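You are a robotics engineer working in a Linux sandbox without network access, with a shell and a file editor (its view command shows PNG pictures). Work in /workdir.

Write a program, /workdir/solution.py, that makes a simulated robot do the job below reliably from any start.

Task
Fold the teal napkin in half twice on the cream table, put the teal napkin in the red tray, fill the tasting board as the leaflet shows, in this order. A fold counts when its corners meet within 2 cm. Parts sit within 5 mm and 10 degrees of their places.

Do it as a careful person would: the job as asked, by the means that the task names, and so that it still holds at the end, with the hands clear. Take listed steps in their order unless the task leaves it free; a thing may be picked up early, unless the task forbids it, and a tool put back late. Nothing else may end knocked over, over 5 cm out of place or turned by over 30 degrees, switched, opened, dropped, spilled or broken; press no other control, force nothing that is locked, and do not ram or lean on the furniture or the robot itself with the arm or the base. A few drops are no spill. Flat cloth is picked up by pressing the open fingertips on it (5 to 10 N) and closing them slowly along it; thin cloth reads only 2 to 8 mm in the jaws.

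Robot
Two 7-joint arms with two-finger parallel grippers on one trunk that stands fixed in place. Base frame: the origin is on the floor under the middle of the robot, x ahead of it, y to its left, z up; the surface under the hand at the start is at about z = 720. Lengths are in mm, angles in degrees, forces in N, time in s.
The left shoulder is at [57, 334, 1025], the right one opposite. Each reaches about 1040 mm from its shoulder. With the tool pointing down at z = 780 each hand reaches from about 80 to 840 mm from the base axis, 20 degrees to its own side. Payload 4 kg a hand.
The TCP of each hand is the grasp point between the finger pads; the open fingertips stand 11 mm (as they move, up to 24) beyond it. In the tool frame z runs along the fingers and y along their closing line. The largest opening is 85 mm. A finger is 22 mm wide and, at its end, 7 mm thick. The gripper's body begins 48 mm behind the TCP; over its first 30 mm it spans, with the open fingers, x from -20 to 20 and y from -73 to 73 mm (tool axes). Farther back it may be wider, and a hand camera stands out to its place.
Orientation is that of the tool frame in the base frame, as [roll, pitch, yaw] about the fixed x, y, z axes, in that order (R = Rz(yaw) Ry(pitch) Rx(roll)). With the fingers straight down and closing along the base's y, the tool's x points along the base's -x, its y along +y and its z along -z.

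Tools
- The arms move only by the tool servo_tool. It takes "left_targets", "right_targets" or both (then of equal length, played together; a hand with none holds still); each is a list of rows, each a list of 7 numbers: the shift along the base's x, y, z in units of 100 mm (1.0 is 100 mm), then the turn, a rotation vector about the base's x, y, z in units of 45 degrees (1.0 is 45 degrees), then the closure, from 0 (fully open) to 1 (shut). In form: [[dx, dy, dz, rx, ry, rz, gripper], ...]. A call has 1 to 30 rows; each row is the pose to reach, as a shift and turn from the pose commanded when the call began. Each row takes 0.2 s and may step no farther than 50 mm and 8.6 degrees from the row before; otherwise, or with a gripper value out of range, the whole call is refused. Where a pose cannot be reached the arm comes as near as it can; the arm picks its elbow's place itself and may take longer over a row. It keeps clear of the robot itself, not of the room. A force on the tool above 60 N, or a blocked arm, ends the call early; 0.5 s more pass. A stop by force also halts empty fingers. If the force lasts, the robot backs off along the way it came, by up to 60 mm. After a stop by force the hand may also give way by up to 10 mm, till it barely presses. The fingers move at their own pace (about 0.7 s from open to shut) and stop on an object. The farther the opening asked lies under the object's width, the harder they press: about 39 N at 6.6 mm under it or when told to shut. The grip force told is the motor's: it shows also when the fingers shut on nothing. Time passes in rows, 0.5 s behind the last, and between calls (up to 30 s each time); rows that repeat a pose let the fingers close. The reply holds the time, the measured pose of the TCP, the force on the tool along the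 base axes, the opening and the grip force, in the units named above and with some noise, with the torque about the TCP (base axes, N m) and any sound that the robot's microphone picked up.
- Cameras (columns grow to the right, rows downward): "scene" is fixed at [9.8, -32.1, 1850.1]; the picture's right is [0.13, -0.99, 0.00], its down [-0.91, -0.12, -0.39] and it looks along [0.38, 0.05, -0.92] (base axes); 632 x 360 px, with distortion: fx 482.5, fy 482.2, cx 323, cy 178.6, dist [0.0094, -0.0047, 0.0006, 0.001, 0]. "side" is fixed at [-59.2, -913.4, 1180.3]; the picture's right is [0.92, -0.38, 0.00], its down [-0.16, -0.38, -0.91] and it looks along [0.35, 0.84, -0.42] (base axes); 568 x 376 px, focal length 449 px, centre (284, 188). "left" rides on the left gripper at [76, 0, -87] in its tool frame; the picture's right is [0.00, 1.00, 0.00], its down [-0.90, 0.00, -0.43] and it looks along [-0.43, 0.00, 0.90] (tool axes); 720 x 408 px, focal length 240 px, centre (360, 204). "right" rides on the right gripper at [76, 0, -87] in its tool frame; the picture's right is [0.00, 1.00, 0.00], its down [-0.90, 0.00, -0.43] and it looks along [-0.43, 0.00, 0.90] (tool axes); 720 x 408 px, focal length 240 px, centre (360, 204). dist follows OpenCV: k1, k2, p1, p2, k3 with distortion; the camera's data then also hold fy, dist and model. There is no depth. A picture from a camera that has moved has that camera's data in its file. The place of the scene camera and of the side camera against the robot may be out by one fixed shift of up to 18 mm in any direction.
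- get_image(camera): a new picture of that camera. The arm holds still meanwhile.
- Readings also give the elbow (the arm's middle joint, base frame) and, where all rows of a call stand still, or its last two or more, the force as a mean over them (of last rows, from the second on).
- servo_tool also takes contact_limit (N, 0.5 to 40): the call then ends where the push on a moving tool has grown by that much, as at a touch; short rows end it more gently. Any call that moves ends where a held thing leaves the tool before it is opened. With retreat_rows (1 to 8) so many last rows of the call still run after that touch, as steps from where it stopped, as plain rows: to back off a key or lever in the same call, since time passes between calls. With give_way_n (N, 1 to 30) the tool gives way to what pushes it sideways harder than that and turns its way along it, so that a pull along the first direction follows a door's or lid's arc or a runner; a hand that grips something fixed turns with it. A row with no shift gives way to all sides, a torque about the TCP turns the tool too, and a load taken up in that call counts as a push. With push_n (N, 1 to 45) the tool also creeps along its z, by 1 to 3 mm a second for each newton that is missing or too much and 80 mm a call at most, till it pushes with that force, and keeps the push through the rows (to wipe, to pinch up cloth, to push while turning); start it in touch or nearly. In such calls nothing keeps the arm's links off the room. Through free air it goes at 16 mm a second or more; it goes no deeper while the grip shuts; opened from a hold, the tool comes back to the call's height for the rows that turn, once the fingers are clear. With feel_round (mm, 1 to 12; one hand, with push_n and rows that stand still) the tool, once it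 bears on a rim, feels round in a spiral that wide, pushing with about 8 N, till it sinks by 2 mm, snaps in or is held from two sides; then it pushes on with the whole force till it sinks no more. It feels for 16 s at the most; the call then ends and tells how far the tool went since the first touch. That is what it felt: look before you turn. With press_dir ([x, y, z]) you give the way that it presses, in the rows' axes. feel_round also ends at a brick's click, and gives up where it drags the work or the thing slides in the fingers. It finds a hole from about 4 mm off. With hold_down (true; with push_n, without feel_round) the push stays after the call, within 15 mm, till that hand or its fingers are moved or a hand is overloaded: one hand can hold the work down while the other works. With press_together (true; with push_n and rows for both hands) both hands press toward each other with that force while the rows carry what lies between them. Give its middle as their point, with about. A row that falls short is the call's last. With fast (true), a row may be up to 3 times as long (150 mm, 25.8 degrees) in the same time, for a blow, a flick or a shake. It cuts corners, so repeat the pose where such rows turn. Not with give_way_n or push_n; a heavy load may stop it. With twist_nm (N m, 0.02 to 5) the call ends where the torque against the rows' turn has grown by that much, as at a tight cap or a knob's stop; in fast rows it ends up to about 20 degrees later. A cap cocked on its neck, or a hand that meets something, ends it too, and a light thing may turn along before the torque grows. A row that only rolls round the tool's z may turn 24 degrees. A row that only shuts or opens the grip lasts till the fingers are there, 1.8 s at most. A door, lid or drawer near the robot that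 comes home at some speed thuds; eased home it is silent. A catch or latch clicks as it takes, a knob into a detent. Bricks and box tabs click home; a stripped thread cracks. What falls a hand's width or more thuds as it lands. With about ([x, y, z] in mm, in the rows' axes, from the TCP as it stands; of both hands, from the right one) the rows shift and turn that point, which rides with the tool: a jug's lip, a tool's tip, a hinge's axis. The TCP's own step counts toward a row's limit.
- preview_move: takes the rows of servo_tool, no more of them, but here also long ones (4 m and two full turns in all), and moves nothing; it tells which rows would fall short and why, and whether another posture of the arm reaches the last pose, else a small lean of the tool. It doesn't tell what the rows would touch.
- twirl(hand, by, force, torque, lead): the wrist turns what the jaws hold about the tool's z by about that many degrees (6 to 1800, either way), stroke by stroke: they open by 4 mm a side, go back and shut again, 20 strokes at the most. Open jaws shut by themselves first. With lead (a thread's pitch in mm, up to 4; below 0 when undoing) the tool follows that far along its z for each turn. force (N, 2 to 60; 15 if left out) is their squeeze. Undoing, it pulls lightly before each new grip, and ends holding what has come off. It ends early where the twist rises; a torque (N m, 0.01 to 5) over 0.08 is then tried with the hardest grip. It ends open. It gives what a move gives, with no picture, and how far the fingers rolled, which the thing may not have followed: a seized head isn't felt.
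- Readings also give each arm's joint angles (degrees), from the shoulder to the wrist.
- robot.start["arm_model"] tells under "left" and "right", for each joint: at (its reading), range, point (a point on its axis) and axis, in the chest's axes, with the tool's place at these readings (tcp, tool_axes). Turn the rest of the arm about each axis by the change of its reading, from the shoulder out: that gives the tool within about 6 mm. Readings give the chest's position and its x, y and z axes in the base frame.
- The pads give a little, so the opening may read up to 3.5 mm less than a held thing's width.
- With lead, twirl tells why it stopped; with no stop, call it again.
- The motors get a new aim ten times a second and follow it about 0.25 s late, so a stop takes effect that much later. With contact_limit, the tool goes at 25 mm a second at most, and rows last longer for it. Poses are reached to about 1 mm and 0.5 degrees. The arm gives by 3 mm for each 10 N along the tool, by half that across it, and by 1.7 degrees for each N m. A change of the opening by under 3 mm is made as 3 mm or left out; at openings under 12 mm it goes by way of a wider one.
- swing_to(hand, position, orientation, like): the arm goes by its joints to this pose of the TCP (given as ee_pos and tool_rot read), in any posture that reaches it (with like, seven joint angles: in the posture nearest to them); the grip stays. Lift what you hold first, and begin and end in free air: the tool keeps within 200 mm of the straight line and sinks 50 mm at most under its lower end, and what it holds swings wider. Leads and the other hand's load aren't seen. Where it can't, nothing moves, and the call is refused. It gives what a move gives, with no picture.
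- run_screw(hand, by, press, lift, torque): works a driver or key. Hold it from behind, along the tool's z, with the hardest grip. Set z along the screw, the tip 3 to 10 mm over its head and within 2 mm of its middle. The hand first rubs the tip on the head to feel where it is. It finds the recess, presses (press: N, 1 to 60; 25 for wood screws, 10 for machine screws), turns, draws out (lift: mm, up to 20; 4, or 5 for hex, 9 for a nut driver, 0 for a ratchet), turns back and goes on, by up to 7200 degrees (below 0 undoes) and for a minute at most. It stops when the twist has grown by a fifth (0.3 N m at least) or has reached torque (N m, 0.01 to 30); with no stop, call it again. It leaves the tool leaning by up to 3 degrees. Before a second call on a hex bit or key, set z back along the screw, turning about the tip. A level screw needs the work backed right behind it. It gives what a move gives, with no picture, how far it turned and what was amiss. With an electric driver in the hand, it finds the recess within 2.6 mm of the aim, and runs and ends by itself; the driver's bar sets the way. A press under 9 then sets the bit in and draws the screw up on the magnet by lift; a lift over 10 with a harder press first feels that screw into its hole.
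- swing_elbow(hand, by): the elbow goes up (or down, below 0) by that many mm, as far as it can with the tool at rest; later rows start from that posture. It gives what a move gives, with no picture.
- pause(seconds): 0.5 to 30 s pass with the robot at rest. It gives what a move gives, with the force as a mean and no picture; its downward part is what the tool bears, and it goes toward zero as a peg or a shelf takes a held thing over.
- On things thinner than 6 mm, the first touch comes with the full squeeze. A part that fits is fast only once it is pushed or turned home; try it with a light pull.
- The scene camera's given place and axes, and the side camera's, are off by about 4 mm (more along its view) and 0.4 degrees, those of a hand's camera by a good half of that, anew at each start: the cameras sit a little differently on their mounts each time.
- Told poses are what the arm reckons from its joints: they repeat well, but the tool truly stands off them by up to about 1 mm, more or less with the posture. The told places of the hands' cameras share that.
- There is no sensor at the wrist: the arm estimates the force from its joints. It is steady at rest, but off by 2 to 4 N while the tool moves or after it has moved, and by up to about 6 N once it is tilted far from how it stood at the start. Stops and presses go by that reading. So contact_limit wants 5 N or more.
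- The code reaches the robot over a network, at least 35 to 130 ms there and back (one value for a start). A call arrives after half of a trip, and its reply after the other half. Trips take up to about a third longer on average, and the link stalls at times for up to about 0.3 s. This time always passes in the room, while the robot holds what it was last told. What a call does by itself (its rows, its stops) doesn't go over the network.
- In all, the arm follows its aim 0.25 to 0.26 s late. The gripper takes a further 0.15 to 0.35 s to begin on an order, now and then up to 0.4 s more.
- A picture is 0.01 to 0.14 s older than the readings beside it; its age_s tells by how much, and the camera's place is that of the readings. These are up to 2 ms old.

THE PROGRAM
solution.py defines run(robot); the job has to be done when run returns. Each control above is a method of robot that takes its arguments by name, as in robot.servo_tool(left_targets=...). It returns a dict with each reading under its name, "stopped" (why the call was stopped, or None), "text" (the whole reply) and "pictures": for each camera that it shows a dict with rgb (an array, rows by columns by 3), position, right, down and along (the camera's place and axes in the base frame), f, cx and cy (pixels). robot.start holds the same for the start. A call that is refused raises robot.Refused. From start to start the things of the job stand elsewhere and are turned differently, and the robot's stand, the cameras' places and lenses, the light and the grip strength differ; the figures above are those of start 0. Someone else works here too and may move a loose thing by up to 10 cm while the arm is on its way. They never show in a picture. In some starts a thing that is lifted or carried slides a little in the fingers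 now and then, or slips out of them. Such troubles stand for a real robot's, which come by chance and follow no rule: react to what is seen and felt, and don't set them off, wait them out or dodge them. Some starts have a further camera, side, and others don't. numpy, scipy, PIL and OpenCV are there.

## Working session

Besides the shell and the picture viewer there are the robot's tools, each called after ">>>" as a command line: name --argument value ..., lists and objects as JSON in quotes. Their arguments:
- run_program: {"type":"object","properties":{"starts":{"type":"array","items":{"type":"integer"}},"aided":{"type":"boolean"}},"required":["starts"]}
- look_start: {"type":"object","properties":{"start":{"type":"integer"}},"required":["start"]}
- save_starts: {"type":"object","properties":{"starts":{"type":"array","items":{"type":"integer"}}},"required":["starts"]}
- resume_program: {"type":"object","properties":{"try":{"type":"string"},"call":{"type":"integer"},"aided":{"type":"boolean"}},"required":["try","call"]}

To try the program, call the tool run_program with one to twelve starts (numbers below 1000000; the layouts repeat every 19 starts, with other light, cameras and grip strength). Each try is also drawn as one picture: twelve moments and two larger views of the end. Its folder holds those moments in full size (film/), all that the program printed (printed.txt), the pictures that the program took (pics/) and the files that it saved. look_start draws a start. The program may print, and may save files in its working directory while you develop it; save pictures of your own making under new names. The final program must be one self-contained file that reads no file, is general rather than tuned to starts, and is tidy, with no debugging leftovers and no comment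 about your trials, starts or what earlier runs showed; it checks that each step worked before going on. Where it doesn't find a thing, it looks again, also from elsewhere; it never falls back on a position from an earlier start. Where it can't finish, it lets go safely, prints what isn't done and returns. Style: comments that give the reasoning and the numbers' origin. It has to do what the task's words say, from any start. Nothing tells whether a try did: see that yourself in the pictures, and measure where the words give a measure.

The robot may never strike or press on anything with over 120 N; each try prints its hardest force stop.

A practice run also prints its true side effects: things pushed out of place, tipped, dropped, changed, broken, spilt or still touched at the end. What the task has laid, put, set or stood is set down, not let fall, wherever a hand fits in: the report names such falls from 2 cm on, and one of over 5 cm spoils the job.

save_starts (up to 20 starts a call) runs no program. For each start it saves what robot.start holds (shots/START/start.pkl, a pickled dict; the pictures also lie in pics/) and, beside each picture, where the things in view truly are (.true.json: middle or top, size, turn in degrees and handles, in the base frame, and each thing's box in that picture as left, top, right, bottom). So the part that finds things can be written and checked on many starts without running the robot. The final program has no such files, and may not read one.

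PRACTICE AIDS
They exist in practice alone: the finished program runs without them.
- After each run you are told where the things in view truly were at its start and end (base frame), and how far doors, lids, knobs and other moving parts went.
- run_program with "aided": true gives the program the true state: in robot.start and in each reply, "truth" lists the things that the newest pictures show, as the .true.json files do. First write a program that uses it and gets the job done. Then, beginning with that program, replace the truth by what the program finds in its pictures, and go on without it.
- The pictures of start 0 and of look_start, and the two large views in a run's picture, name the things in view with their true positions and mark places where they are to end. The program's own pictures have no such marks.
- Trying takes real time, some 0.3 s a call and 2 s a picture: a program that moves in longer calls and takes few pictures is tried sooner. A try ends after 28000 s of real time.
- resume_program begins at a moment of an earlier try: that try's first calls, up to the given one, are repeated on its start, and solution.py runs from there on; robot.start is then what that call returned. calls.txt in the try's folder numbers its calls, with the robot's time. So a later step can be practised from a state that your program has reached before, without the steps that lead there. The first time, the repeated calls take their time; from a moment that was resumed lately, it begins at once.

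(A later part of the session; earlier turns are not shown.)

```bash
cd /workdir && wc -l src/*.py && cat build.sh && cat src/c_find.py
```

```text
   396 src/a_motion.py
   230 src/b_room.py
   308 src/c_find.py
   142 src/d_outline.py
   263 src/e_cloth.py
   480 src/f_napkin.py
    80 src/f_tray.py
   444 src/g_parts.py
    43 src/h_run.py
  2386 total
#!/bin/bash
cd /workdir; cat src/*.py > solution.py; for f in "$@"; do cat exp/$f.py >> solution.py; done; python3 -m py_compile solution.py; date


# ------------------------------------------------------------------ models
# A model lists groups of points, in the thing's own axes and from the table up, with the shade that each group shows.
# The sizes were measured in pictures of the parts.

BOARD_TOP, WELL_DEPTH, TASTER_TOP, RACK_TOP, RACK_FLOOR = 20.0, 14.0, 59.0, 29.0, 7.0
WELLS = dict(zip(FLAVOURS, [(-8, 88), (-8, 8), (-8, -72)]))
HOLES = {(30, 108): "number", (30, 54): "spoon", (30, -26): "spoon", (30, -106): "spoon"}
# A peg has a round stem and a head of some thickness and width; end and bore are the radii of its lower end and of its
# hole. A wafer is brittle, so it gets a light grip.
Peg = namedtuple("Peg", "length stem thickness width end bore squeeze_to depth")
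PEGS = {"number": Peg(88, 9, 9, 28, 3.2, 5.0, 2.0, 14.0), "spoon": Peg(88, 6, 3, 18, 0.0, 3.9, 0.0, 14.0),
        "wafer": Peg(70, 10, 10, 10, 3.2, 5.5, 7.0, 23.0)}
SLOTS = {y: kind for y, kind in zip(range(-120, 121, 40), ["number"] + 3 * ["spoon"] + 3 * ["wafer"])}
SHAPES = {   # footprint, height and rounding
    "table": ((610, 1290), 0, 0), "board": ((96, 245), BOARD_TOP, 0), "rack": ((50, 275), 95, 0),
    "leaflet": ((193, 420), 265, 0), "tray": ((210, 210), 20, 10), **{name: ((0, 0), TASTER_TOP, 25) for name in FLAVOURS},
}


def lattice(xs, ys, zs):
    return np.array([(x, y, z) for x in xs for y in ys for z in zs], float)


def rings(centres, radii, z, count=8):
    return np.array([at(np.add(centre, r * heading(360 * i / count + 20 * r)), z)
                     for centre in centres for r in radii for i in range(count)])


def frames(size, offsets, z, count=4):
    """Points along a rectangle's edges, moved outwards by each of the offsets."""
    (a, b), along = np.divide(size, 2), np.linspace(-0.8, 0.8, count)
    return np.concatenate([points for d in offsets
                           for points in (lattice((-a - d, a + d), b * along, [z]), lattice(a * along, (-b - d, b + d), [z]))])


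def peg_box(kind, place, yaw, foot):
    return Box(place, yaw, (PEGS[kind].thickness, PEGS[kind].width), foot + PEGS[kind].length)


def peg_points(kind, place, foot):
    """Points on a peg that stands at `place` with its foot at that height."""
    across, heights = {"number": ((-11, 11), (62, 72, 85)), "spoon": ((-5, 0, 5), (66, 75, 84)),
                       "wafer": ((-2, 2), (42, 50, 58, 66))}[kind]
    return lattice([place[0]], np.add(place[1], across), np.add(foot, heights))


def model(name, slots=()):
    size = SHAPES[name][0]
    if name == "table":
        def near(insets):
            return lattice(np.subtract(insets, size[0] / 2), np.linspace(-600, 600, 21), [0])
        return [("edge", near((-1, 1))), ("not edge", near((5, 10, 25))), ("vanilla", near((3, 10, 25))),
                ("edge", frames(size, (-6, 0, 6), 0, 16)), ("not edge", frames(size, (-20,), 0, 12))]
    if name == "board":
        return [("wood", frames(size, (-1.5, -4, -12), BOARD_TOP)), ("not wood", frames(size, (2, 7, 16), BOARD_TOP))]
    if name == "tray":
        return [("red", frames((228, 228), (-1.5, -4, -12, -40), 20, 8)), ("not red", frames((228, 228), (1.5, 4, 12), 20, 8))]
    if name == "leaflet":
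        def face(ys):
            return np.array([(193 * (t - 0.5), y, 265 * t) for t in np.linspace(0.02, 0.5, 10) for y in ys])
        return [("edge", face((-212, -208))), ("white", face((-204, -200))), ("not edge", face((-202,))),
                ("edge", lattice((-98, -95), np.linspace(-200, 200, 20), [0]))]
    if name == "rack":
        pegs = [(kind, np.concatenate([peg_points(kind, (0, y), RACK_FLOOR) for y in slots if slots[y] == kind]))
                for kind in sorted(set(slots.values()))]
        rim = np.arange(-130, 131, 20)
        return pegs + [("white", lattice((-22, -14, 14, 22), rim, [RACK_TOP])), ("not white", lattice((-40,), rim, [0])),
                       ("not white", np.concatenate([rings([(0, y) for y in SLOTS], [1.5], RACK_TOP, 3)]))]
    return [("dark", rings([(0, 0)], (1.5, 3.5), TASTER_TOP, 4)), (name, rings([(0, 0)], (10, 14), TASTER_TOP - 5)),
            ("edge", rings([(0, 0)], (24,), 33, 16)), ("not edge", rings([(0, 0)], (12,), TASTER_TOP - 5))]


def rate(views, groups, centres, yaw):
    """How well a model fits the views at each centre (x, y and maybe a height): the geometric mean of its groups' fits."""
    if len(centres) > 20000:   # OpenCV samples fewer than 2^15 rows at a time
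        return np.concatenate([rate(views, groups, part, yaw) for part in np.array_split(centres, 2)])
    rating = np.ones(len(centres))
    for shade, points in groups:
        turned = np.column_stack([Box((0, 0), yaw, (0, 0), 0).place(points[:, :2]), TABLE + points[:, 2]])
        places = np.column_stack([centres, np.zeros(len(centres))])[:, None, :3] + turned
        fit, seen = sum(view.sample(places, np.dstack([view.shade(shade), view.shows(shade)])).sum(1) for view in views).T
        rating *= fit / np.maximum(seen, 0.4 * len(points)) + 0.01   # a group that is mostly hidden proves little
    return rating ** (1 / len(groups))


def match(views, room, name, centre, reach, yaw=0.0, turn=0.0):
    """The best placing of a thing within `reach` (along x and y) of a centre and `turn` of a yaw, and its rating."""
    groups, (size, height, radius) = model(name, room.slots), SHAPES[name]
    step, reach = (12.0 if name in ("board", "tray") else 4.0), np.ones(2) * reach
    swing = np.degrees(step / max(norm(size) / 2, 1))
    while True:
        xs, ys = (step * np.arange(-n, n + 1) for n in np.ceil(reach / step))
        centres, allowed = at(centre, 0) + lattice(xs, ys, [0]), 1
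        if name in FLAVOURS:   # the leaflet has pictures of tasters, and the rack has dark spots
            places = centres[:, :2]
            allowed = np.min([room.things["leaflet"].distance(places), room.things["rack"].distance(places), -room.table.distance(places)], axis=0) > 12
            centres[:, 2] = room.floor(places)
        yaws = yaw + swing * np.arange(-np.ceil(turn / swing), np.ceil(turn / swing) + 1)
        ratings = np.array([rate(views, groups, centres, angle) for angle in yaws]) * allowed
        i, j = np.unravel_index(np.argmax(ratings), ratings.shape)
        centre, yaw = centres[j], yaws[i]
        if step < 0.6:
            return Box(centre, yaw, size, centre[2] + height, radius), float(ratings[i, j])
        reach, turn, step, swing = np.full(2, 1.3 * step), 1.3 * swing * (turn > 0), step / 3, swing / 3


class Stray:
    """A dropped peg, in any position: a model of balls is fitted to the patches of its colour in several views."""

    def __init__(self, views, kind, alike, warm, place, reach):
        """`alike` are the boxes of things that have its colour too, `warm` those that come near to yellow."""
        self.kind, self.views, self.found = kind, views, False
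        self.gaps, self.doubts = zip(*(self.outside(view, alike, warm) for view in views))
        across = np.arange(-reach, reach, 4.0)
        grid = np.stack(np.meshgrid(place[0] + across, place[1] + across, TABLE + np.arange(2, 110, 4.0), indexing="ij"), -1)
        # A place may be part of the peg if two views show its colour there, and at most one shows something else.
        shown, denied = np.sum(self.misses(grid, self.gaps) < 1, axis=0), np.sum(self.misses(grid, self.doubts) > 4, axis=0)
        weights = (shown >= 2) * (denied <= 1) * 0.15 ** denied * shown ** 2
        labels = ndimage.label(ndimage.binary_dilation(weights > 0))[0]
        sizes, fits = np.bincount(labels.ravel(), weights.ravel()), []
        for label in np.argsort(-sizes)[:min(3, np.sum(sizes > 40))]:
            cloud, weight = grid[labels == label], weights[labels == label]
            middle, way = np.average(cloud, axis=0, weights=weight), np.linalg.eigh(np.cov(cloud[:, :2].T, aweights=weight))[1][:, 1]
            patches = [self.patch(view, gap, cloud[weight > 0.3 * weight.max()]) for view, gap in zip(views, self.gaps)]
            starts = [Rotation.from_euler("yz", [tilt, bearing(way) + half], degrees=True) for tilt in (90, 60) for half in (0, 180)]
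            starts += [Rotation.from_euler("z", yaw, degrees=True) for yaw in (0, 60, 120)]
            fits += [self.fit(middle, start, patches) for start in starts]
        if fits:
            self.misfit, self.middle, turn = min(fits, key=lambda fit: fit[0])
            _, self.across, self.axis = turn.as_matrix().T   # along the head's width, and from the foot to the head
            self.found = self.misfit < 2.4

    def outside(self, view, alike, warm):
        """How many pixels each pixel lies outside the peg's colour (below 0: inside); then the same, with what may
        hide the peg counted as nearly of its colour."""
        def distance(mask):
            return ndimage.gaussian_filter(ndimage.distance_transform_edt(~mask) - ndimage.distance_transform_edt(mask) + mask - 0.5, 0.7)

        def disc(width):
            return cv2.getStructuringElement(cv2.MORPH_ELLIPSE, (width, width))

        mask = view.teal > 0.22
        if self.kind != "spoon":
            red, green, blue = np.moveaxis(view.tint, -1, 0)
            plain = ~np.any([view.covered_by(box) for box in warm], axis=0)   # before the table, a faint warmth will do
            mask = ((view.yellow > 0.18) | (red - green > 0.6) | plain & (red - blue > 0.33)) & (red > -1)
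            # Speckles of the board's grain go; the wafer's stripes and the numeral are filled in.
            mask = cv2.morphologyEx(cv2.morphologyEx(np.uint8(mask), cv2.MORPH_OPEN, disc(3)), cv2.MORPH_CLOSE, disc(13)) > 0
        hidden = np.any([view.clear == 0] + [view.covered_by(box) for box in alike], axis=0)
        hidden |= cv2.dilate(cv2.erode(np.uint8(mask & ~hidden), disc(45)), disc(85)) > 0   # no peg is that broad
        hidden[[0, -1]] = hidden[:, [0, -1]] = True
        gap = distance(mask & ~hidden)
        return gap, 0.85 * distance(mask | hidden) + 0.15 * np.minimum(gap, 10)

    def misses(self, points, gaps):
        """By how many millimetres the points lie outside the colour, for each view."""
        return np.array([ndimage.map_coordinates(gap, np.moveaxis(view.pixels(points), -1, 0)[::-1], order=1, mode="nearest")
                         * view.pixel_size(points) for view, gap in zip(self.views, gaps)])

    @staticmethod
    def patch(view, gap, cloud):
        """Some 40 pixels of the coloured patches that a cloud of points falls on."""
        labels = ndimage.label(gap < 0)[0]
        hit = ndimage.map_coordinates(labels, view.pixels(cloud).T[::-1], order=0)
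        pixels = np.argwhere(np.isin(labels, hit[hit > 0]))[:, ::-1]
        return np.random.default_rng(0).permutation(pixels)[:40]

    def fit(self, middle, start, patches):
        """Fits the model from a first guess of its middle and turn; gives the misfit, the middle and the turn."""
        peg = PEGS[self.kind]
        stem = lattice([0], [0], np.linspace(-1, 1, 18) * (peg.length - peg.stem) / 2)
        head = lattice([0], np.array([-1, 1]) * (peg.width - peg.thickness) / 2, peg.length / 2 - np.array([5, 12, 19]))
        balls, radii = np.concatenate([stem, head]), np.repeat([peg.stem / 2, peg.thickness / 2], [len(stem), len(head)])

        def placed(change):
            return middle + change[:3], Rotation.from_rotvec(change[3:] / 40) * start

        def errors(change):
            """How far the balls stick out of the colour or into the table, and how far the patches lie off the balls."""
            centre, turn = placed(change)
            points = centre + turn.apply(balls)
            uncovered = [np.min(np.linalg.norm(pixels[:, None] - view.pixels(points), axis=-1) * view.pixel_size(points) - radii, axis=1)
                         for view, pixels in zip(self.views, patches)]
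            return np.maximum(np.concatenate([*(self.misses(points, self.doubts) + radii), TABLE + radii - points[:, 2], *uncovered]), 0)

        change = np.zeros(6)
        for scale in (10, 2):   # at last what misses by much counts as something else
            change = optimize.least_squares(errors, change, loss="cauchy", f_scale=scale, max_nfev=25).x
        # It must not hide where nothing is known, so the two views that show it best are also judged by its colour alone.
        centre, turn = placed(change)
        shown = np.sort(np.clip(self.misses(centre + turn.apply(balls), self.gaps) + radii, 0, 6).mean(1))[:2].mean()
        return np.minimum(errors(change), 8).mean() + 0.3 * shown, centre, turn

    def point(self, length):
        """The place on its axis that is so far from its foot."""
        return self.middle + (length - PEGS[self.kind].length / 2) * self.axis


class Scout:
    """Finds things with the hands' cameras and keeps the room up to date."""

    SURE = {"table": 0.5, "leaflet": 0.4, "board": 0.7, "tray": 0.7, "rack": 0.65, **dict.fromkeys(FLAVOURS, 0.5)}
    TURN = {"board": 20, "rack": 20, "tray": 45}

    def __init__(self, job):
        self.job, self.arms, self.room = job, job.arms, job.room

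    def spot(self, name, views, centre, reach, turn=None):
        """Notes where a thing is if the views show it within reach of a centre; tells whether they do."""
        room = self.room
        box, rating = match(views, room, name, centre, reach, room.things[name].yaw if name in room.things else 0.0,
                            self.TURN.get(name, 0) if turn is None else turn)
        dbg.found(name, box, rating)  #D
        if rating > self.SURE[name]:
            room.things[name] = box
        return rating > self.SURE[name]

    def search(self, name, centre=None):
        """Looks for a thing round the place where it should be: from two sides, then from higher up and farther."""
        hand = "right" if name == "tray" else "left"
        centre = self.room.things[name].centre if centre is None else centre
        self.job.park(OTHER[hand])
        for height, yaw, aside, reach in ((340, 180, 50, 130), (450, 90, 120, 250), (450, 180, 140, 380)):
            yaw = yaw if hand == "left" else -yaw
            # The picture is wide but not tall, so the two views lie one behind the other.
            views = [self.job.view(hand, centre + side * aside * heading(yaw), height, yaw) for side in (1, -1)]
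            if self.spot(name, views, centre, reach):
                return
        raise GiveUp(f"the {name} is not to be seen")

    def confirm(self, name, view):
        """Finds a thing more exactly in a close view, which also shows whether someone has moved it."""
        box = self.room.things[name]
        if not self.spot(name, [view], box.centre, 8, min(self.TURN.get(name, 0), 2)):
            raise Setback(f"the {name} was not where it had been")
        return self.room.things[name]

    def stray(self, kind, place, placed):
        """Finds a peg that was dropped near a place; `placed` lists the kinds and boxes of those that are in the board."""
        room, height = self.room, 290
        others = [Box(box.centre, box.yaw, box.size + 12, box.height + 5) for other, box in room.rack_pegs() + placed
                  if (other == "spoon") == (kind == "spoon")] + [room.things["tray"]]
        for attempt in range(5):
            views = [self.job.view("left", place + height * np.array(aside), height, 180) for aside in ((0.1, 0.42), (0.1, -0.42), (-0.24, 0))]
            stray = Stray(views, kind, others + room.leaflet_steps(), place, 0.55 * height)
            dbg.stray(stray, height)  #D
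            if not stray.found:
                height = 440 + 30 * attempt
            elif height < 300 and norm(stray.middle[:2] - place) < 70:
                return stray
            else:
                place, height = stray.middle[:2], 290
        raise GiveUp(f"the dropped {kind} is not to be seen")

    def survey(self):
        """Finds everything; gives the middle of the napkin. The first views are from above the tallest things."""
        arms, room, views = self.arms, self.room, {hand: [] for hand in HANDS}
        self.job.straighten("left")
        for left, right in ((330, -400), (130, -230)):
            self.job.go({"left": Pose([400, left, 1050], 90), "right": Pose([450, right, 1050], -90)}, step=45)
            for hand in HANDS:
                views[hand].append(arms.picture(hand))
        everywhere = views["left"] + views["right"]
        room.table, rating = match(everywhere, room, "table", (580, -75), 180)
        dbg.found("table", room.table, rating)  #D
        if rating < self.SURE["table"]:
            raise GiveUp("the table is not to be seen")
        for name, hand, local, reach in (("leaflet", "left", (190, 380), (50, 120)), ("board", "left", (-100, 300), (170, 250)),
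                                         ("rack", "left", (40, 300), (130, 200)), ("tray", "right", (0, -300), (200, 250))):
            if not self.spot(name, views[hand], room.table.place(local), reach):
                self.search(name, room.table.place(local))
        self.job.retry(lambda: self.calibrate("right", "tray", 400), lambda: self.search("tray"))
        self.job.retry(lambda: self.calibrate("left", "board", 215), lambda: self.search("board"))
        behind = room.things["board"].place((140, -20))
        close = [self.job.view("left", behind + [0, y], 400, 180) for y in (120, -120)]
        for name in FLAVOURS:
            if not self.spot(name, close, behind, (230, 380)):
                self.search(name, behind)
        return max((Outline(view, room) for view in everywhere + close), key=lambda outline: outline.area * (1 + outline.whole))

    def holes(self, view):
        """For each of the board's small holes that a view shows: its place on the board, and where it is seen."""
        board = self.room.things["board"]
        seen = [(local, view.hole(at(board.place(local), TABLE + BOARD_TOP), PEGS[kind].bore)) for local, kind in HOLES.items()]
        return [(local, place) for local, place in seen if place is not None]

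    def calibrate(self, hand, name, height):
        """Finds how far a camera sits off its told place: that error turns with the hand, while a thing stays put."""
        yaws = (25, 205) if hand == "left" else (-90, -270)
        seen = []
        for yaw in yaws:
            view = self.job.view(hand, self.room.things[name].centre, height, yaw)
            box = self.confirm(name, view)
            marks = self.holes(view) if name == "board" else [((0, 0), at(box.centre, TABLE + box.height))]
            seen += [(view, local, place) for local, place in marks]
        # The unknowns are the thing's shift and turn, and the camera's shift; a slight pull to 0 settles what is not seen.
        rows, errors = [0.05 * np.eye(6)], [np.zeros(6)]
        for view, local, place in seen:
            ray, arm = place - view.position, box.place(local) - box.centre
            moves = view.axes[:, :2] - np.outer(view.axes[:, 2], ray[:2] / ray[2])
            rows.append(np.column_stack([np.eye(2), perp(arm) / 100, -moves.T]))
            errors.append(place[:2] - box.place(local))
        fit = np.linalg.lstsq(np.concatenate(rows), np.concatenate(errors), rcond=None)[0]
        box.centre, box.yaw = box.centre + fit[:2], box.yaw + np.degrees(fit[2] / 100)
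        self.arms.lens[hand] += fit[3:]
        dbg.log('lens', hand, fit[3:].round(1), len(seen), np.abs(np.concatenate(rows) @ fit - np.concatenate(errors))[6:].max().round(1)); dbg.found(name, box, 9)  #D
```

```bash
cd /workdir && cat src/g_parts.py
```

```text
# ----------------------------------------------------------- tasting board

class Parts:
    """Moves the tasters and pegs with the left hand."""

    TASTER_GRIP = 43.0   # TCP above a taster's foot: the pads then hold its rim and stay clear of the board

    def __init__(self, job, scout):
        self.job, self.arms, self.room, self.scout = job, job.arms, job.room, scout
        self.origin = None  # the pose in which the held part was taken
        self.taken = None   # a pose in which it is upright
        self.foot = None    # its lower end, in the tool's axes
        self.left_at = None   # where a part last left the fingers
        self.slot = None    # the rack's slot of a peg that has been taken, until that peg is in the board
        self.seated = {}    # what is in the board, with its place in the board's axes

    # ---- handling

    def foot_place(self):
        pose = self.arms.pose("left")
        return pose.p + pose.axes @ self.foot

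    def with_foot_at(self, point, turn):
        pose = self.taken.turned(turn)
        return pose.but(p=point - pose.axes @ self.foot)

    def roomiest(self, poses, without):
        """Of some poses, the nearest one that has room enough."""
        def merit(pose):
            turn = abs(pose.yaw - self.arms.yaw["left"])
            return min(self.room.hand_gap(pose, without), 12) - 0.02 * turn - 0.1 * norm(pose.lean) - norm(self.arms.overreach("left", pose))
        return max(poses, key=merit)

    def yaws(self, place):
        return self.arms.middle_yaw("left", place) + np.arange(-140, 141, 10)

    def unload(self):
        if self.job.loads.pop("left", None):
            self.left_at = self.foot_place()[:2]

    def holds(self):
        """Empty jaws either reach their opening without force, or are shut."""
        if self.arms.squeeze("left") < 1.2 or self.arms.width("left") < 1.5:
            self.unload()
        return "left" in self.job.loads

    def carry(self, goal, without=()):
        self.job.travel("left", goal, without)
        if not self.holds():
            raise Setback("the part slipped from the fingers")

    def grasp(self, pose, foot, width, opening, radius, lying=False):
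        """Goes down round a part, shuts the jaws to `opening`, and lifts the part clear of its hole.

        Round a part that is lying, the fingertips go down until they touch what it lies on.
        """
        self.job.go({"left": pose.shifted(32 * UP)}, step=30)
        if lying:
            self.arms.move({"left": pose}, step=4, contact_limit=5)
            pose = self.arms.pose("left")
        else:
            self.job.go({"left": pose}, step=5, contact_limit=10)
        self.job.go({"left": pose.but(opening=opening)}, rest=3)
        self.origin = self.taken = self.arms.pose("left")
        self.foot = self.taken.axes.T @ (foot - self.taken.p) * [1, 0, 1]   # the jaws have centred it
        dbg.part('gripped', self)  #D
        if self.arms.width("left") < width + 3:
            self.job.loads["left"] = (norm(self.foot), radius)
        if not self.holds():
            raise Setback("the fingers missed the part")
        self.job.go({"left": self.taken.shifted(28 * UP)}, step=10)

    def release(self, opening, away=UP):
        """Lets go, draws back, and gives the picture from there."""
        now = self.arms.pose("left").but(opening=opening)
        self.unload()
        self.arms.move({"left": now}, rest=3)
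        self.arms.move({"left": [now.shifted(15 * away), now.shifted(55 * away)]}, step=16)
        dbg.part('released')  #D
        return self.arms.picture("left")

    def lower(self, mouth, turn, depth, force=7):
        """Lowers the part at a place until it bears or is that deep; gives how far below the place its foot has come."""
        above = self.with_foot_at(mouth + 6 * UP, turn)
        self.job.go({"left": above}, step=16)
        self.job.go({"left": above})   # a second go takes out what the first fell short by
        dbg.part('above', self, mouth)  #D
        self.arms.move({"left": above.shifted(-(depth + 6) * UP)}, step=2.5, contact_limit=force)
        dbg.part('lowered', self, mouth)  #D
        if not self.holds():
            raise Setback("the part slipped from the fingers")
        return mouth[2] - self.foot_place()[2]

    def feel_in(self, mouth):
        """Feels round for the hole that the part has missed; gives the same as `lower`."""
        self.arms.play({"left": [self.arms.pose("left")] * 3}, push_n=8, press_dir=[0, 0, -1], feel_round=4)
        dbg.part('felt', self, mouth); dbg.log(self.arms.reply['text'][:200])  #D
        return mouth[2] - self.foot_place()[2]

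    def bare_places(self, without=()):
        """Places on the table round the board, and how far each is from the nearest thing or edge."""
        places = self.room.things["board"].place(lattice(np.arange(-90, 270, 10), np.arange(-200, 210, 10), [0])[:, :2])
        return places, np.minimum(self.room.gap(places, without), -self.room.table.distance(places))

    # ---- board

    def board_place(self, local, height=BOARD_TOP):
        return at(self.room.things["board"].place(local), TABLE + height)

    def find_board(self):
        """Finds the board anew; what is in it has moved with it."""
        self.scout.search("board")
        board = self.room.things["board"]
        view = self.job.view("left", board.centre, 250 + self.job.loads.get("left", (0,))[0] / 2, 180)
        seen = [(local, place[:2]) for local, place in self.scout.holes(view) if local not in self.seated.values()]
        if seen:
            board.centre = board.centre + np.median([place - board.place(local) for local, place in seen], axis=0)
        for name, local in self.seated.items():
            self.room.things[name].centre = board.place(local)
        dbg.found('board', board, len(seen))  #D

    # ---- tasters

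    def taster_foot(self, name):
        """Finds the taster that the hand hovers over by the hole in its top."""
        view = self.arms.picture("left")
        box = self.scout.confirm(name, view)
        top = view.hole(at(box.centre, TABLE + box.height), PEGS["wafer"].bore, 8)
        if top is None:
            raise Setback(f"the {name} taster's top is not to be seen")
        box.centre = top[:2]
        return top - TASTER_TOP * UP

    def take_taster(self, name):
        def grip(foot, yaw):
            return self.job.leaning("left", foot + self.TASTER_GRIP * UP, 0, yaw, 70.0, level=True)

        if self.holds():
            return
        box = self.room.things[name]
        foot = at(box.centre, TABLE + box.height - TASTER_TOP)
        pose = self.roomiest([grip(foot, yaw) for yaw in self.yaws(foot)], [name])
        self.job.travel("left", pose.shifted(85 * UP))
        foot = self.taster_foot(name)
        dbg.aim(name + ' taster', foot)  #D
        self.grasp(grip(foot, pose.yaw), foot, 49.5, 45.0, 28)

    def over(self, name, foot, height):
        """Carries the held taster to above a place, turned so that the jaws have room to open; gives that turn."""
        poses = [self.with_foot_at(foot, yaw - self.taken.yaw).but(opening=62.0) for yaw in self.yaws(foot)]
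        turn = self.roomiest(poses, [name]).yaw - self.taken.yaw
        self.carry(self.with_foot_at(foot + height * UP, turn), [name])
        return turn

    def stand(self, name, area=None):
        """Stands the held taster on the nearest free place, well away from an area if one is given."""
        places, free = self.bare_places([name])
        merit = np.minimum(free, 62) - 0.01 * np.linalg.norm(places - self.foot_place()[:2], axis=1)
        foot = at(places[np.argmax(merit + (np.minimum(area.distance(places) - 130, 0) if area else 0))], TABLE)
        self.lower(foot, self.over(name, foot, 25), 12)
        box = self.room.things[name]
        box.centre, box.height = foot[:2], TASTER_TOP
        self.release(64.0)

    def clear_away(self, area):
        """Moves the tasters that are near an area of the table to free places on the left."""
        def set_aside(name):
            self.take_taster(name)
            self.stand(name, area)

        for name in sorted(FLAVOURS, key=lambda name: -self.room.things[name].centre[1]):
            if area.distance(self.room.things[name].centre) < 78:
                self.job.park("right")
                self.job.retry(lambda: set_aside(name), lambda: self.recover(name))

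    def seat_taster(self, name):
        self.take_taster(name)
        mouth = self.board_place(WELLS[name])
        turn = self.over(name, mouth - 10 * UP, 60)
        # The taster hides its well, but the board's edges show whether that is still in its place.
        board = self.room.things["board"]
        rating = rate([self.arms.picture("left")], model("board"), board.centre[None], board.yaw)[0]
        dbg.log('  board there %.2f' % rating)  #D
        if rating < 0.2:
            raise Setback("the board was not where it had been")
        depth = self.lower(mouth, turn, WELL_DEPTH + 10)
        if depth < 6:
            depth = self.feel_in(mouth)
        if depth < 6:
            self.job.lift("left")
            self.stand(name)
            raise Setback(f"the {name} taster would not go into its well")
        box = self.room.things[name]
        box.centre, box.height = mouth[:2], BOARD_TOP - WELL_DEPTH + TASTER_TOP
        top = self.release(62.0).hole(at(mouth, TABLE + box.height), PEGS["wafer"].bore)
        dbg.log('  top', None if top is None else (top - mouth).round(1))  #D
        if top is None:
            raise Setback(f"the {name} taster does not sit in its well")
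        self.seated[name] = WELLS[name]

    # ---- pegs

    def take_peg(self, kind):
        """Takes the peg of that kind that is nearest to the hand's camera, with the jaws on its flat faces."""
        if self.holds():
            return
        if self.slot is not None:
            return self.retrieve(kind)
        peg, slot = PEGS[kind], min((y for y, other in self.room.slots.items() if other == kind), default=None)
        if slot is None:
            raise GiveUp(f"no {kind} is left in the rack")

        def grip():
            rack = self.room.things["rack"]
            foot = at(rack.place((0, slot)), TABLE + RACK_FLOOR)
            return self.job.leaning("left", foot + (peg.length - 4) * UP, 0, rack.yaw + 90, 28.0, level=True), foot

        self.job.travel("left", self.job.in_reach("left", grip()[0].shifted(110 * UP)))
        self.scout.confirm("rack", self.arms.picture("left"))
        dbg.aim(kind, grip()[1])  #D
        try:
            self.grasp(*grip(), peg.thickness, peg.squeeze_to, 15)
        finally:
            if "left" in self.job.loads:
                self.slot = slot
                del self.room.slots[slot]

    def find_foot(self, kind, mouth, turn):
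        """Holds the peg over bare table near a place, and measures where its end is, at the height taken for it."""
        places, free = self.bare_places()
        background = places[np.argmax(np.minimum(free, 45) - 0.02 * np.linalg.norm(places - mouth[:2] - [100, 0], axis=1))]
        pose = self.with_foot_at(at(background, max(mouth[2] + 35, TABLE + 80)), turn)
        foot = pose.p + pose.axes @ self.foot
        sight = foot - pose.p - pose.axes @ HAND_CAMERA
        self.carry(pose.shifted(at(sight[:2] * (foot[2] - TABLE) / sight[2], 0)))
        foot = self.arms.picture("left").peg_end(self.foot_place(), PEGS[kind].end)
        if foot is None:
            raise Setback(f"the {kind}'s end is not to be seen")
        dbg.part('foot %s w %.1f' % ((foot - self.foot_place())[:2].round(1), dbg.band), self)  #D
        pose = self.arms.pose("left")
        self.foot = pose.axes.T @ (foot - pose.p)

    def insert(self, kind, name, local, height):
        """Takes a peg and sets it into the hole at that place of the board and that height."""
        peg, board, mouth = PEGS[kind], self.room.things["board"], self.board_place(local, height)
        self.take_peg(kind)
        turn = board.yaw + 90 - self.taken.yaw
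        for attempt in range(3):
            self.find_foot(kind, mouth, turn)
            self.carry(self.with_foot_at(mouth + 35 * UP, turn))
            found = self.arms.picture("left").hole(mouth, peg.bore)
            dbg.log('  hole', None if found is None else (found - mouth).round(1), round(dbg.contrast, 2))  #D
            if found is None:
                raise Setback(f"the hole for the {kind} is not to be seen")
            # A wafer would break if it were driven home, so it is let go just short of the bottom.
            depth = self.lower(found, turn, peg.depth - 3, 5) if kind == "wafer" else self.lower(found, turn, peg.depth + 10)
            if depth < 6 and attempt:
                depth = self.feel_in(found)
            if depth >= 6:
                break
            # It has touched beside the hole, which tells its true length below the fingers.
            self.foot = self.foot + self.arms.pose("left").axes.T @ (min(depth, 0) * UP)
        else:
            raise Setback(f"the {kind} would not go into its hole")
        view, foot = self.release(24.0), height - peg.depth
        # A peg may lean in its hole, which moves its upper part by some millimetres.
        leans = found[:2] + lattice(range(-8, 9, 2), range(-8, 9, 4), [0])[:, :2]
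        rating = rate([view], [(kind, peg_points(kind, (0, 0), foot))], leans, board.yaw).max()
        dbg.log('  stands %.2f' % rating)  #D
        if rating < 0.3:
            raise Setback(f"the {kind} does not stand in its hole")
        self.room.things[name], self.seated[name] = peg_box(kind, found, board.yaw, foot), local

    # ---- dropped pegs

    def retrieve(self, kind):
        """Gets a dropped peg back into the hand, held as if it came from the rack.

        One that is lying has to be turned by 90 degrees: it is taken with the hand leaning 45 degrees towards its foot,
        and stood in the rack with the hand leaning as far the other way. That needs room, so it may be laid out first.
        """
        placed = [(name.split()[0], self.room.things[name]) for name in self.seated if name not in FLAVOURS]
        try:
            for _ in range(5):
                stray = self.scout.stray(kind, self.left_at, placed)
                if stray.axis[2] > 0.7:
                    return self.take_by_head(stray)
                slant = self.slant_grip(kind, stray.point(0), stray.axis)
                on_table = max(stray.point(0)[2], stray.point(PEGS[kind].length)[2]) < TABLE + 14
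                if on_table and min(self.room.hand_gap(slant) - 8, self.leeway(slant)) > 0:
                    self.stand_in_rack(stray, slant)
                else:
                    self.lay_out(stray)
            raise Setback(f"the dropped {kind} could not be stood up")
        except Setback:
            self.put_back()
            raise

    def aligned(self, axis, target):
        """The pose in which the peg that was taken lying along `axis` lies along `target` instead."""
        return Pose.of(self.origin.p, rotation(axis, target) @ self.origin.axes, self.origin.yaw, self.origin.opening)

    def take_by_head(self, stray):
        peg, head = PEGS[stray.kind], stray.point(PEGS[stray.kind].length - 4)
        axis = stray.axis if stray.axis[2] < 0.98 else UP   # a slight lean is not measured well enough to matter
        lean = -unit(axis[:2]) * np.degrees(np.arccos(axis[2]))
        yaws = [yaw for yaw in self.yaws(head) if peg.width == peg.thickness or abs(wrap(yaw - bearing(stray.across), 180)) < 22]
        poses = [self.job.leaning("left", head, 0, yaw, 34.0, level=True) for yaw in yaws]
        pose = self.roomiest([pose.but(lean=pose.lean + lean) for pose in poses], ["rack"])
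        self.job.travel("left", pose.shifted(60 * UP))
        dbg.aim(stray.kind, stray.middle)  #D
        self.grasp(pose, stray.point(0), peg.thickness, peg.squeeze_to, 15)
        self.taken = self.aligned(axis, UP)

    def stem_grip(self, kind, point, yaw, lean):
        """The pose with the fingertips round a point of the stem; it leans about the closing line."""
        opening = PEGS[kind].stem + 18
        pose = Pose(point + (11 * np.sin(np.radians(abs(lean))) - 7) * UP, self.arms.allowed_yaw("left", point, yaw), lean * heading(yaw), opening)
        return pose.shifted(-tip_reach(opening) * pose.axes[:, 2])

    def slant_grip(self, kind, foot, axis):
        return self.stem_grip(kind, foot + 37 * axis, bearing(axis), -45)

    def leeway(self, pose):
        """The degrees that are left to the last joint; far below 0 if a pose, or one above it, is out of reach."""
        reached = all(self.arms.reaches("left", pose.shifted(rise * UP)) for rise in (0, 60))
        return 150 - abs(pose.yaw - self.arms.middle_yaw("left", pose.p)) - 200 * (not reached)

    def take_by_stem(self, stray, pose, foot):
        peg = PEGS[stray.kind]
        self.job.travel("left", pose.shifted(70 * UP), ["rack"])
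        dbg.aim(stray.kind, stray.middle)  #D
        self.grasp(pose, foot, peg.stem, peg.squeeze_to, 60, lying=True)

    def lay_out(self, stray):
        """Lays a peg on open table, turned so that the leaning hand gets at it."""
        def merit(pose):
            gripping = pose.shifted(6 * UP)   # it need only just reach round the stem
            room = min(self.room.hand_gap(gripping, ["rack", "board"]), 10) + 2 * min(self.room.hand_gap(gripping, ["rack"]), 0)
            return room - 0.15 * norm(pose.lean) - 0.03 * norm(pose.p - stray.middle) + min(self.leeway(pose), 0)

        def laid(place, angle):
            foot = at(place - 40 * heading(angle), TABLE + 8)
            return foot, self.arms.allowed_yaw("left", place, self.taken.yaw + angle - bearing(level)) - self.taken.yaw

        def ease(place, angle):
            foot, turn = laid(place, angle)
            poses = self.with_foot_at(foot, turn), self.slant_grip(stray.kind, foot, at(heading(angle), 0))
            return min(min(self.room.hand_gap(pose), self.leeway(pose), 45) - 0.05 * abs(norm(self.arms.extension("left", pose)) - 500)
                       for pose in poses)

        pose = max((self.stem_grip(stray.kind, stray.point(length), bearing(stray.axis) + half + skew, lean)
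                    for length in (10, 22, 34, 46) for half in (0, 180) for skew in (0, -12, 12) for lean in range(-36, 37, 12)), key=merit)
        dbg.log('  lay_out merit %.1f' % merit(pose), pose.lean.round())  #D
        self.take_by_stem(stray, pose, stray.point(0))
        # The jaws have turned it square to their closing line.
        level = heading(self.origin.yaw) * np.sign(heading(self.origin.yaw) @ stray.axis[:2])
        self.taken = self.aligned(at(level * norm(stray.axis[:2]), stray.axis[2]), at(level, 0))
        self.job.lift("left")
        places = self.room.table.place(lattice(np.arange(-220, 180, 40), np.arange(-160, 600, 40), [0])[:, :2])
        free = np.minimum(self.room.gap(places), -self.room.table.distance(places))
        places = places[free >= min(70, np.percentile(free, 90))]
        place, angle = max(((place, angle) for place in places for angle in range(0, 360, 30)), key=lambda choice: ease(*choice))
        dbg.log('  lay_out ease %.1f' % ease(place, angle), place, angle); dbg.ang = angle  #D
        foot, turn = laid(place, angle)
        self.carry(self.with_foot_at(foot + 25 * UP, turn))
        self.lower(foot, turn, 12, 5)
        self.release(30.0)
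        self.left_at = place

    def stand_in_rack(self, stray, pose):
        peg = PEGS[stray.kind]
        view = self.job.view("left", self.room.things["rack"].place((0, self.slot)), 230, 90)
        rack = self.scout.confirm("rack", view)
        mouth = view.hole(at(rack.place((0, self.slot)), TABLE + RACK_TOP), peg.bore)
        dbg.log('  slot', mouth)  #D
        if mouth is None:
            raise Setback("the rack's hole is not to be seen")
        self.take_by_stem(stray, pose, at(stray.point(0), TABLE + peg.stem / 2))
        self.taken = self.aligned(at(heading(self.origin.yaw), 0), UP)
        # The hand comes in slantwise from the rack's front, where its camera passes the other pegs.
        turns = [yaw - self.taken.yaw for yaw in self.yaws(mouth) if abs(wrap(yaw - rack.yaw)) < 62]
        turn = self.roomiest([self.with_foot_at(mouth - 16 * UP, turn) for turn in turns], ["rack"]).yaw - self.taken.yaw
        self.job.lift("left")
        self.carry(self.with_foot_at(mouth + 40 * UP, turn))
        # Only the corners of the pads hold it, so it would turn in them if it were rubbed about; it taps instead.
        for offset in rings([(0, 0)], [0], 0, 1).tolist() + rings([(0, 0)], [2.0, 3.8], 0, 6).tolist():
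            if self.lower(mouth + offset, turn, 17, 5) > 9:
                self.release(24.0, -self.arms.pose("left").axes[:, 2])
                return
        self.job.lift("left")
        raise Setback(f"the {stray.kind} would not go into the rack")

    # ---- all

    def recover(self, source):
        """Gets the hand clear, and finds the part's source again if it was lost."""
        holding = self.holds()
        dbg.part('LOST' if not holding else 'recover')  #D
        self.job.lift("left")
        if not holding:
            self.scout.search(source)

    def put_back(self):
        """Sets a part that could not be placed down where it was taken."""
        if self.holds():
            self.job.lift("left")
            self.carry(self.origin.shifted(45 * UP))
            self.arms.move({"left": self.origin}, step=3, contact_limit=6)
            self.release(self.arms.width("left") + 15)
        elif self.arms.pose("left").p[2] < TABLE + 90:
            self.job.lift("left")

    def fill(self):
        """Goes through the leaflet's steps in their order; gives what was left undone."""
        def into_board(local, kind):
            name = f"{kind} in hole {list(HOLES).index(local) + 1}"
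            return name, "rack", partial(self.insert, kind, name, local, BOARD_TOP)

        def wafer(flavour):
            if flavour not in self.seated:
                raise GiveUp("its taster is not in the board")
            self.insert("wafer", "wafer in " + flavour, WELLS[flavour], self.room.things[flavour].height)

        def recover(source):
            self.recover(source)
            self.find_board()

        pegs, undone = [into_board(local, kind) for local, kind in HOLES.items()], []
        steps = pegs[:1] + [(name + " taster", name, partial(self.seat_taster, name)) for name in FLAVOURS]
        steps += [("wafer in " + name, "rack", partial(wafer, name)) for name in FLAVOURS] + pegs[1:]
        self.job.park("right")
        for name, source, action in steps:
            self.slot = None
            dbg.log('STEP', name, self.arms.reply['clock']); dbg.limit(dbg.cap2)  #D
            try:
                self.job.retry(action, partial(recover, source), 4)
            except GiveUp as why:
                undone.append(f"{name}: {why}")
                dbg.log('GIVEUP', undone[-1])  #D
                self.put_back()
        return undone
```

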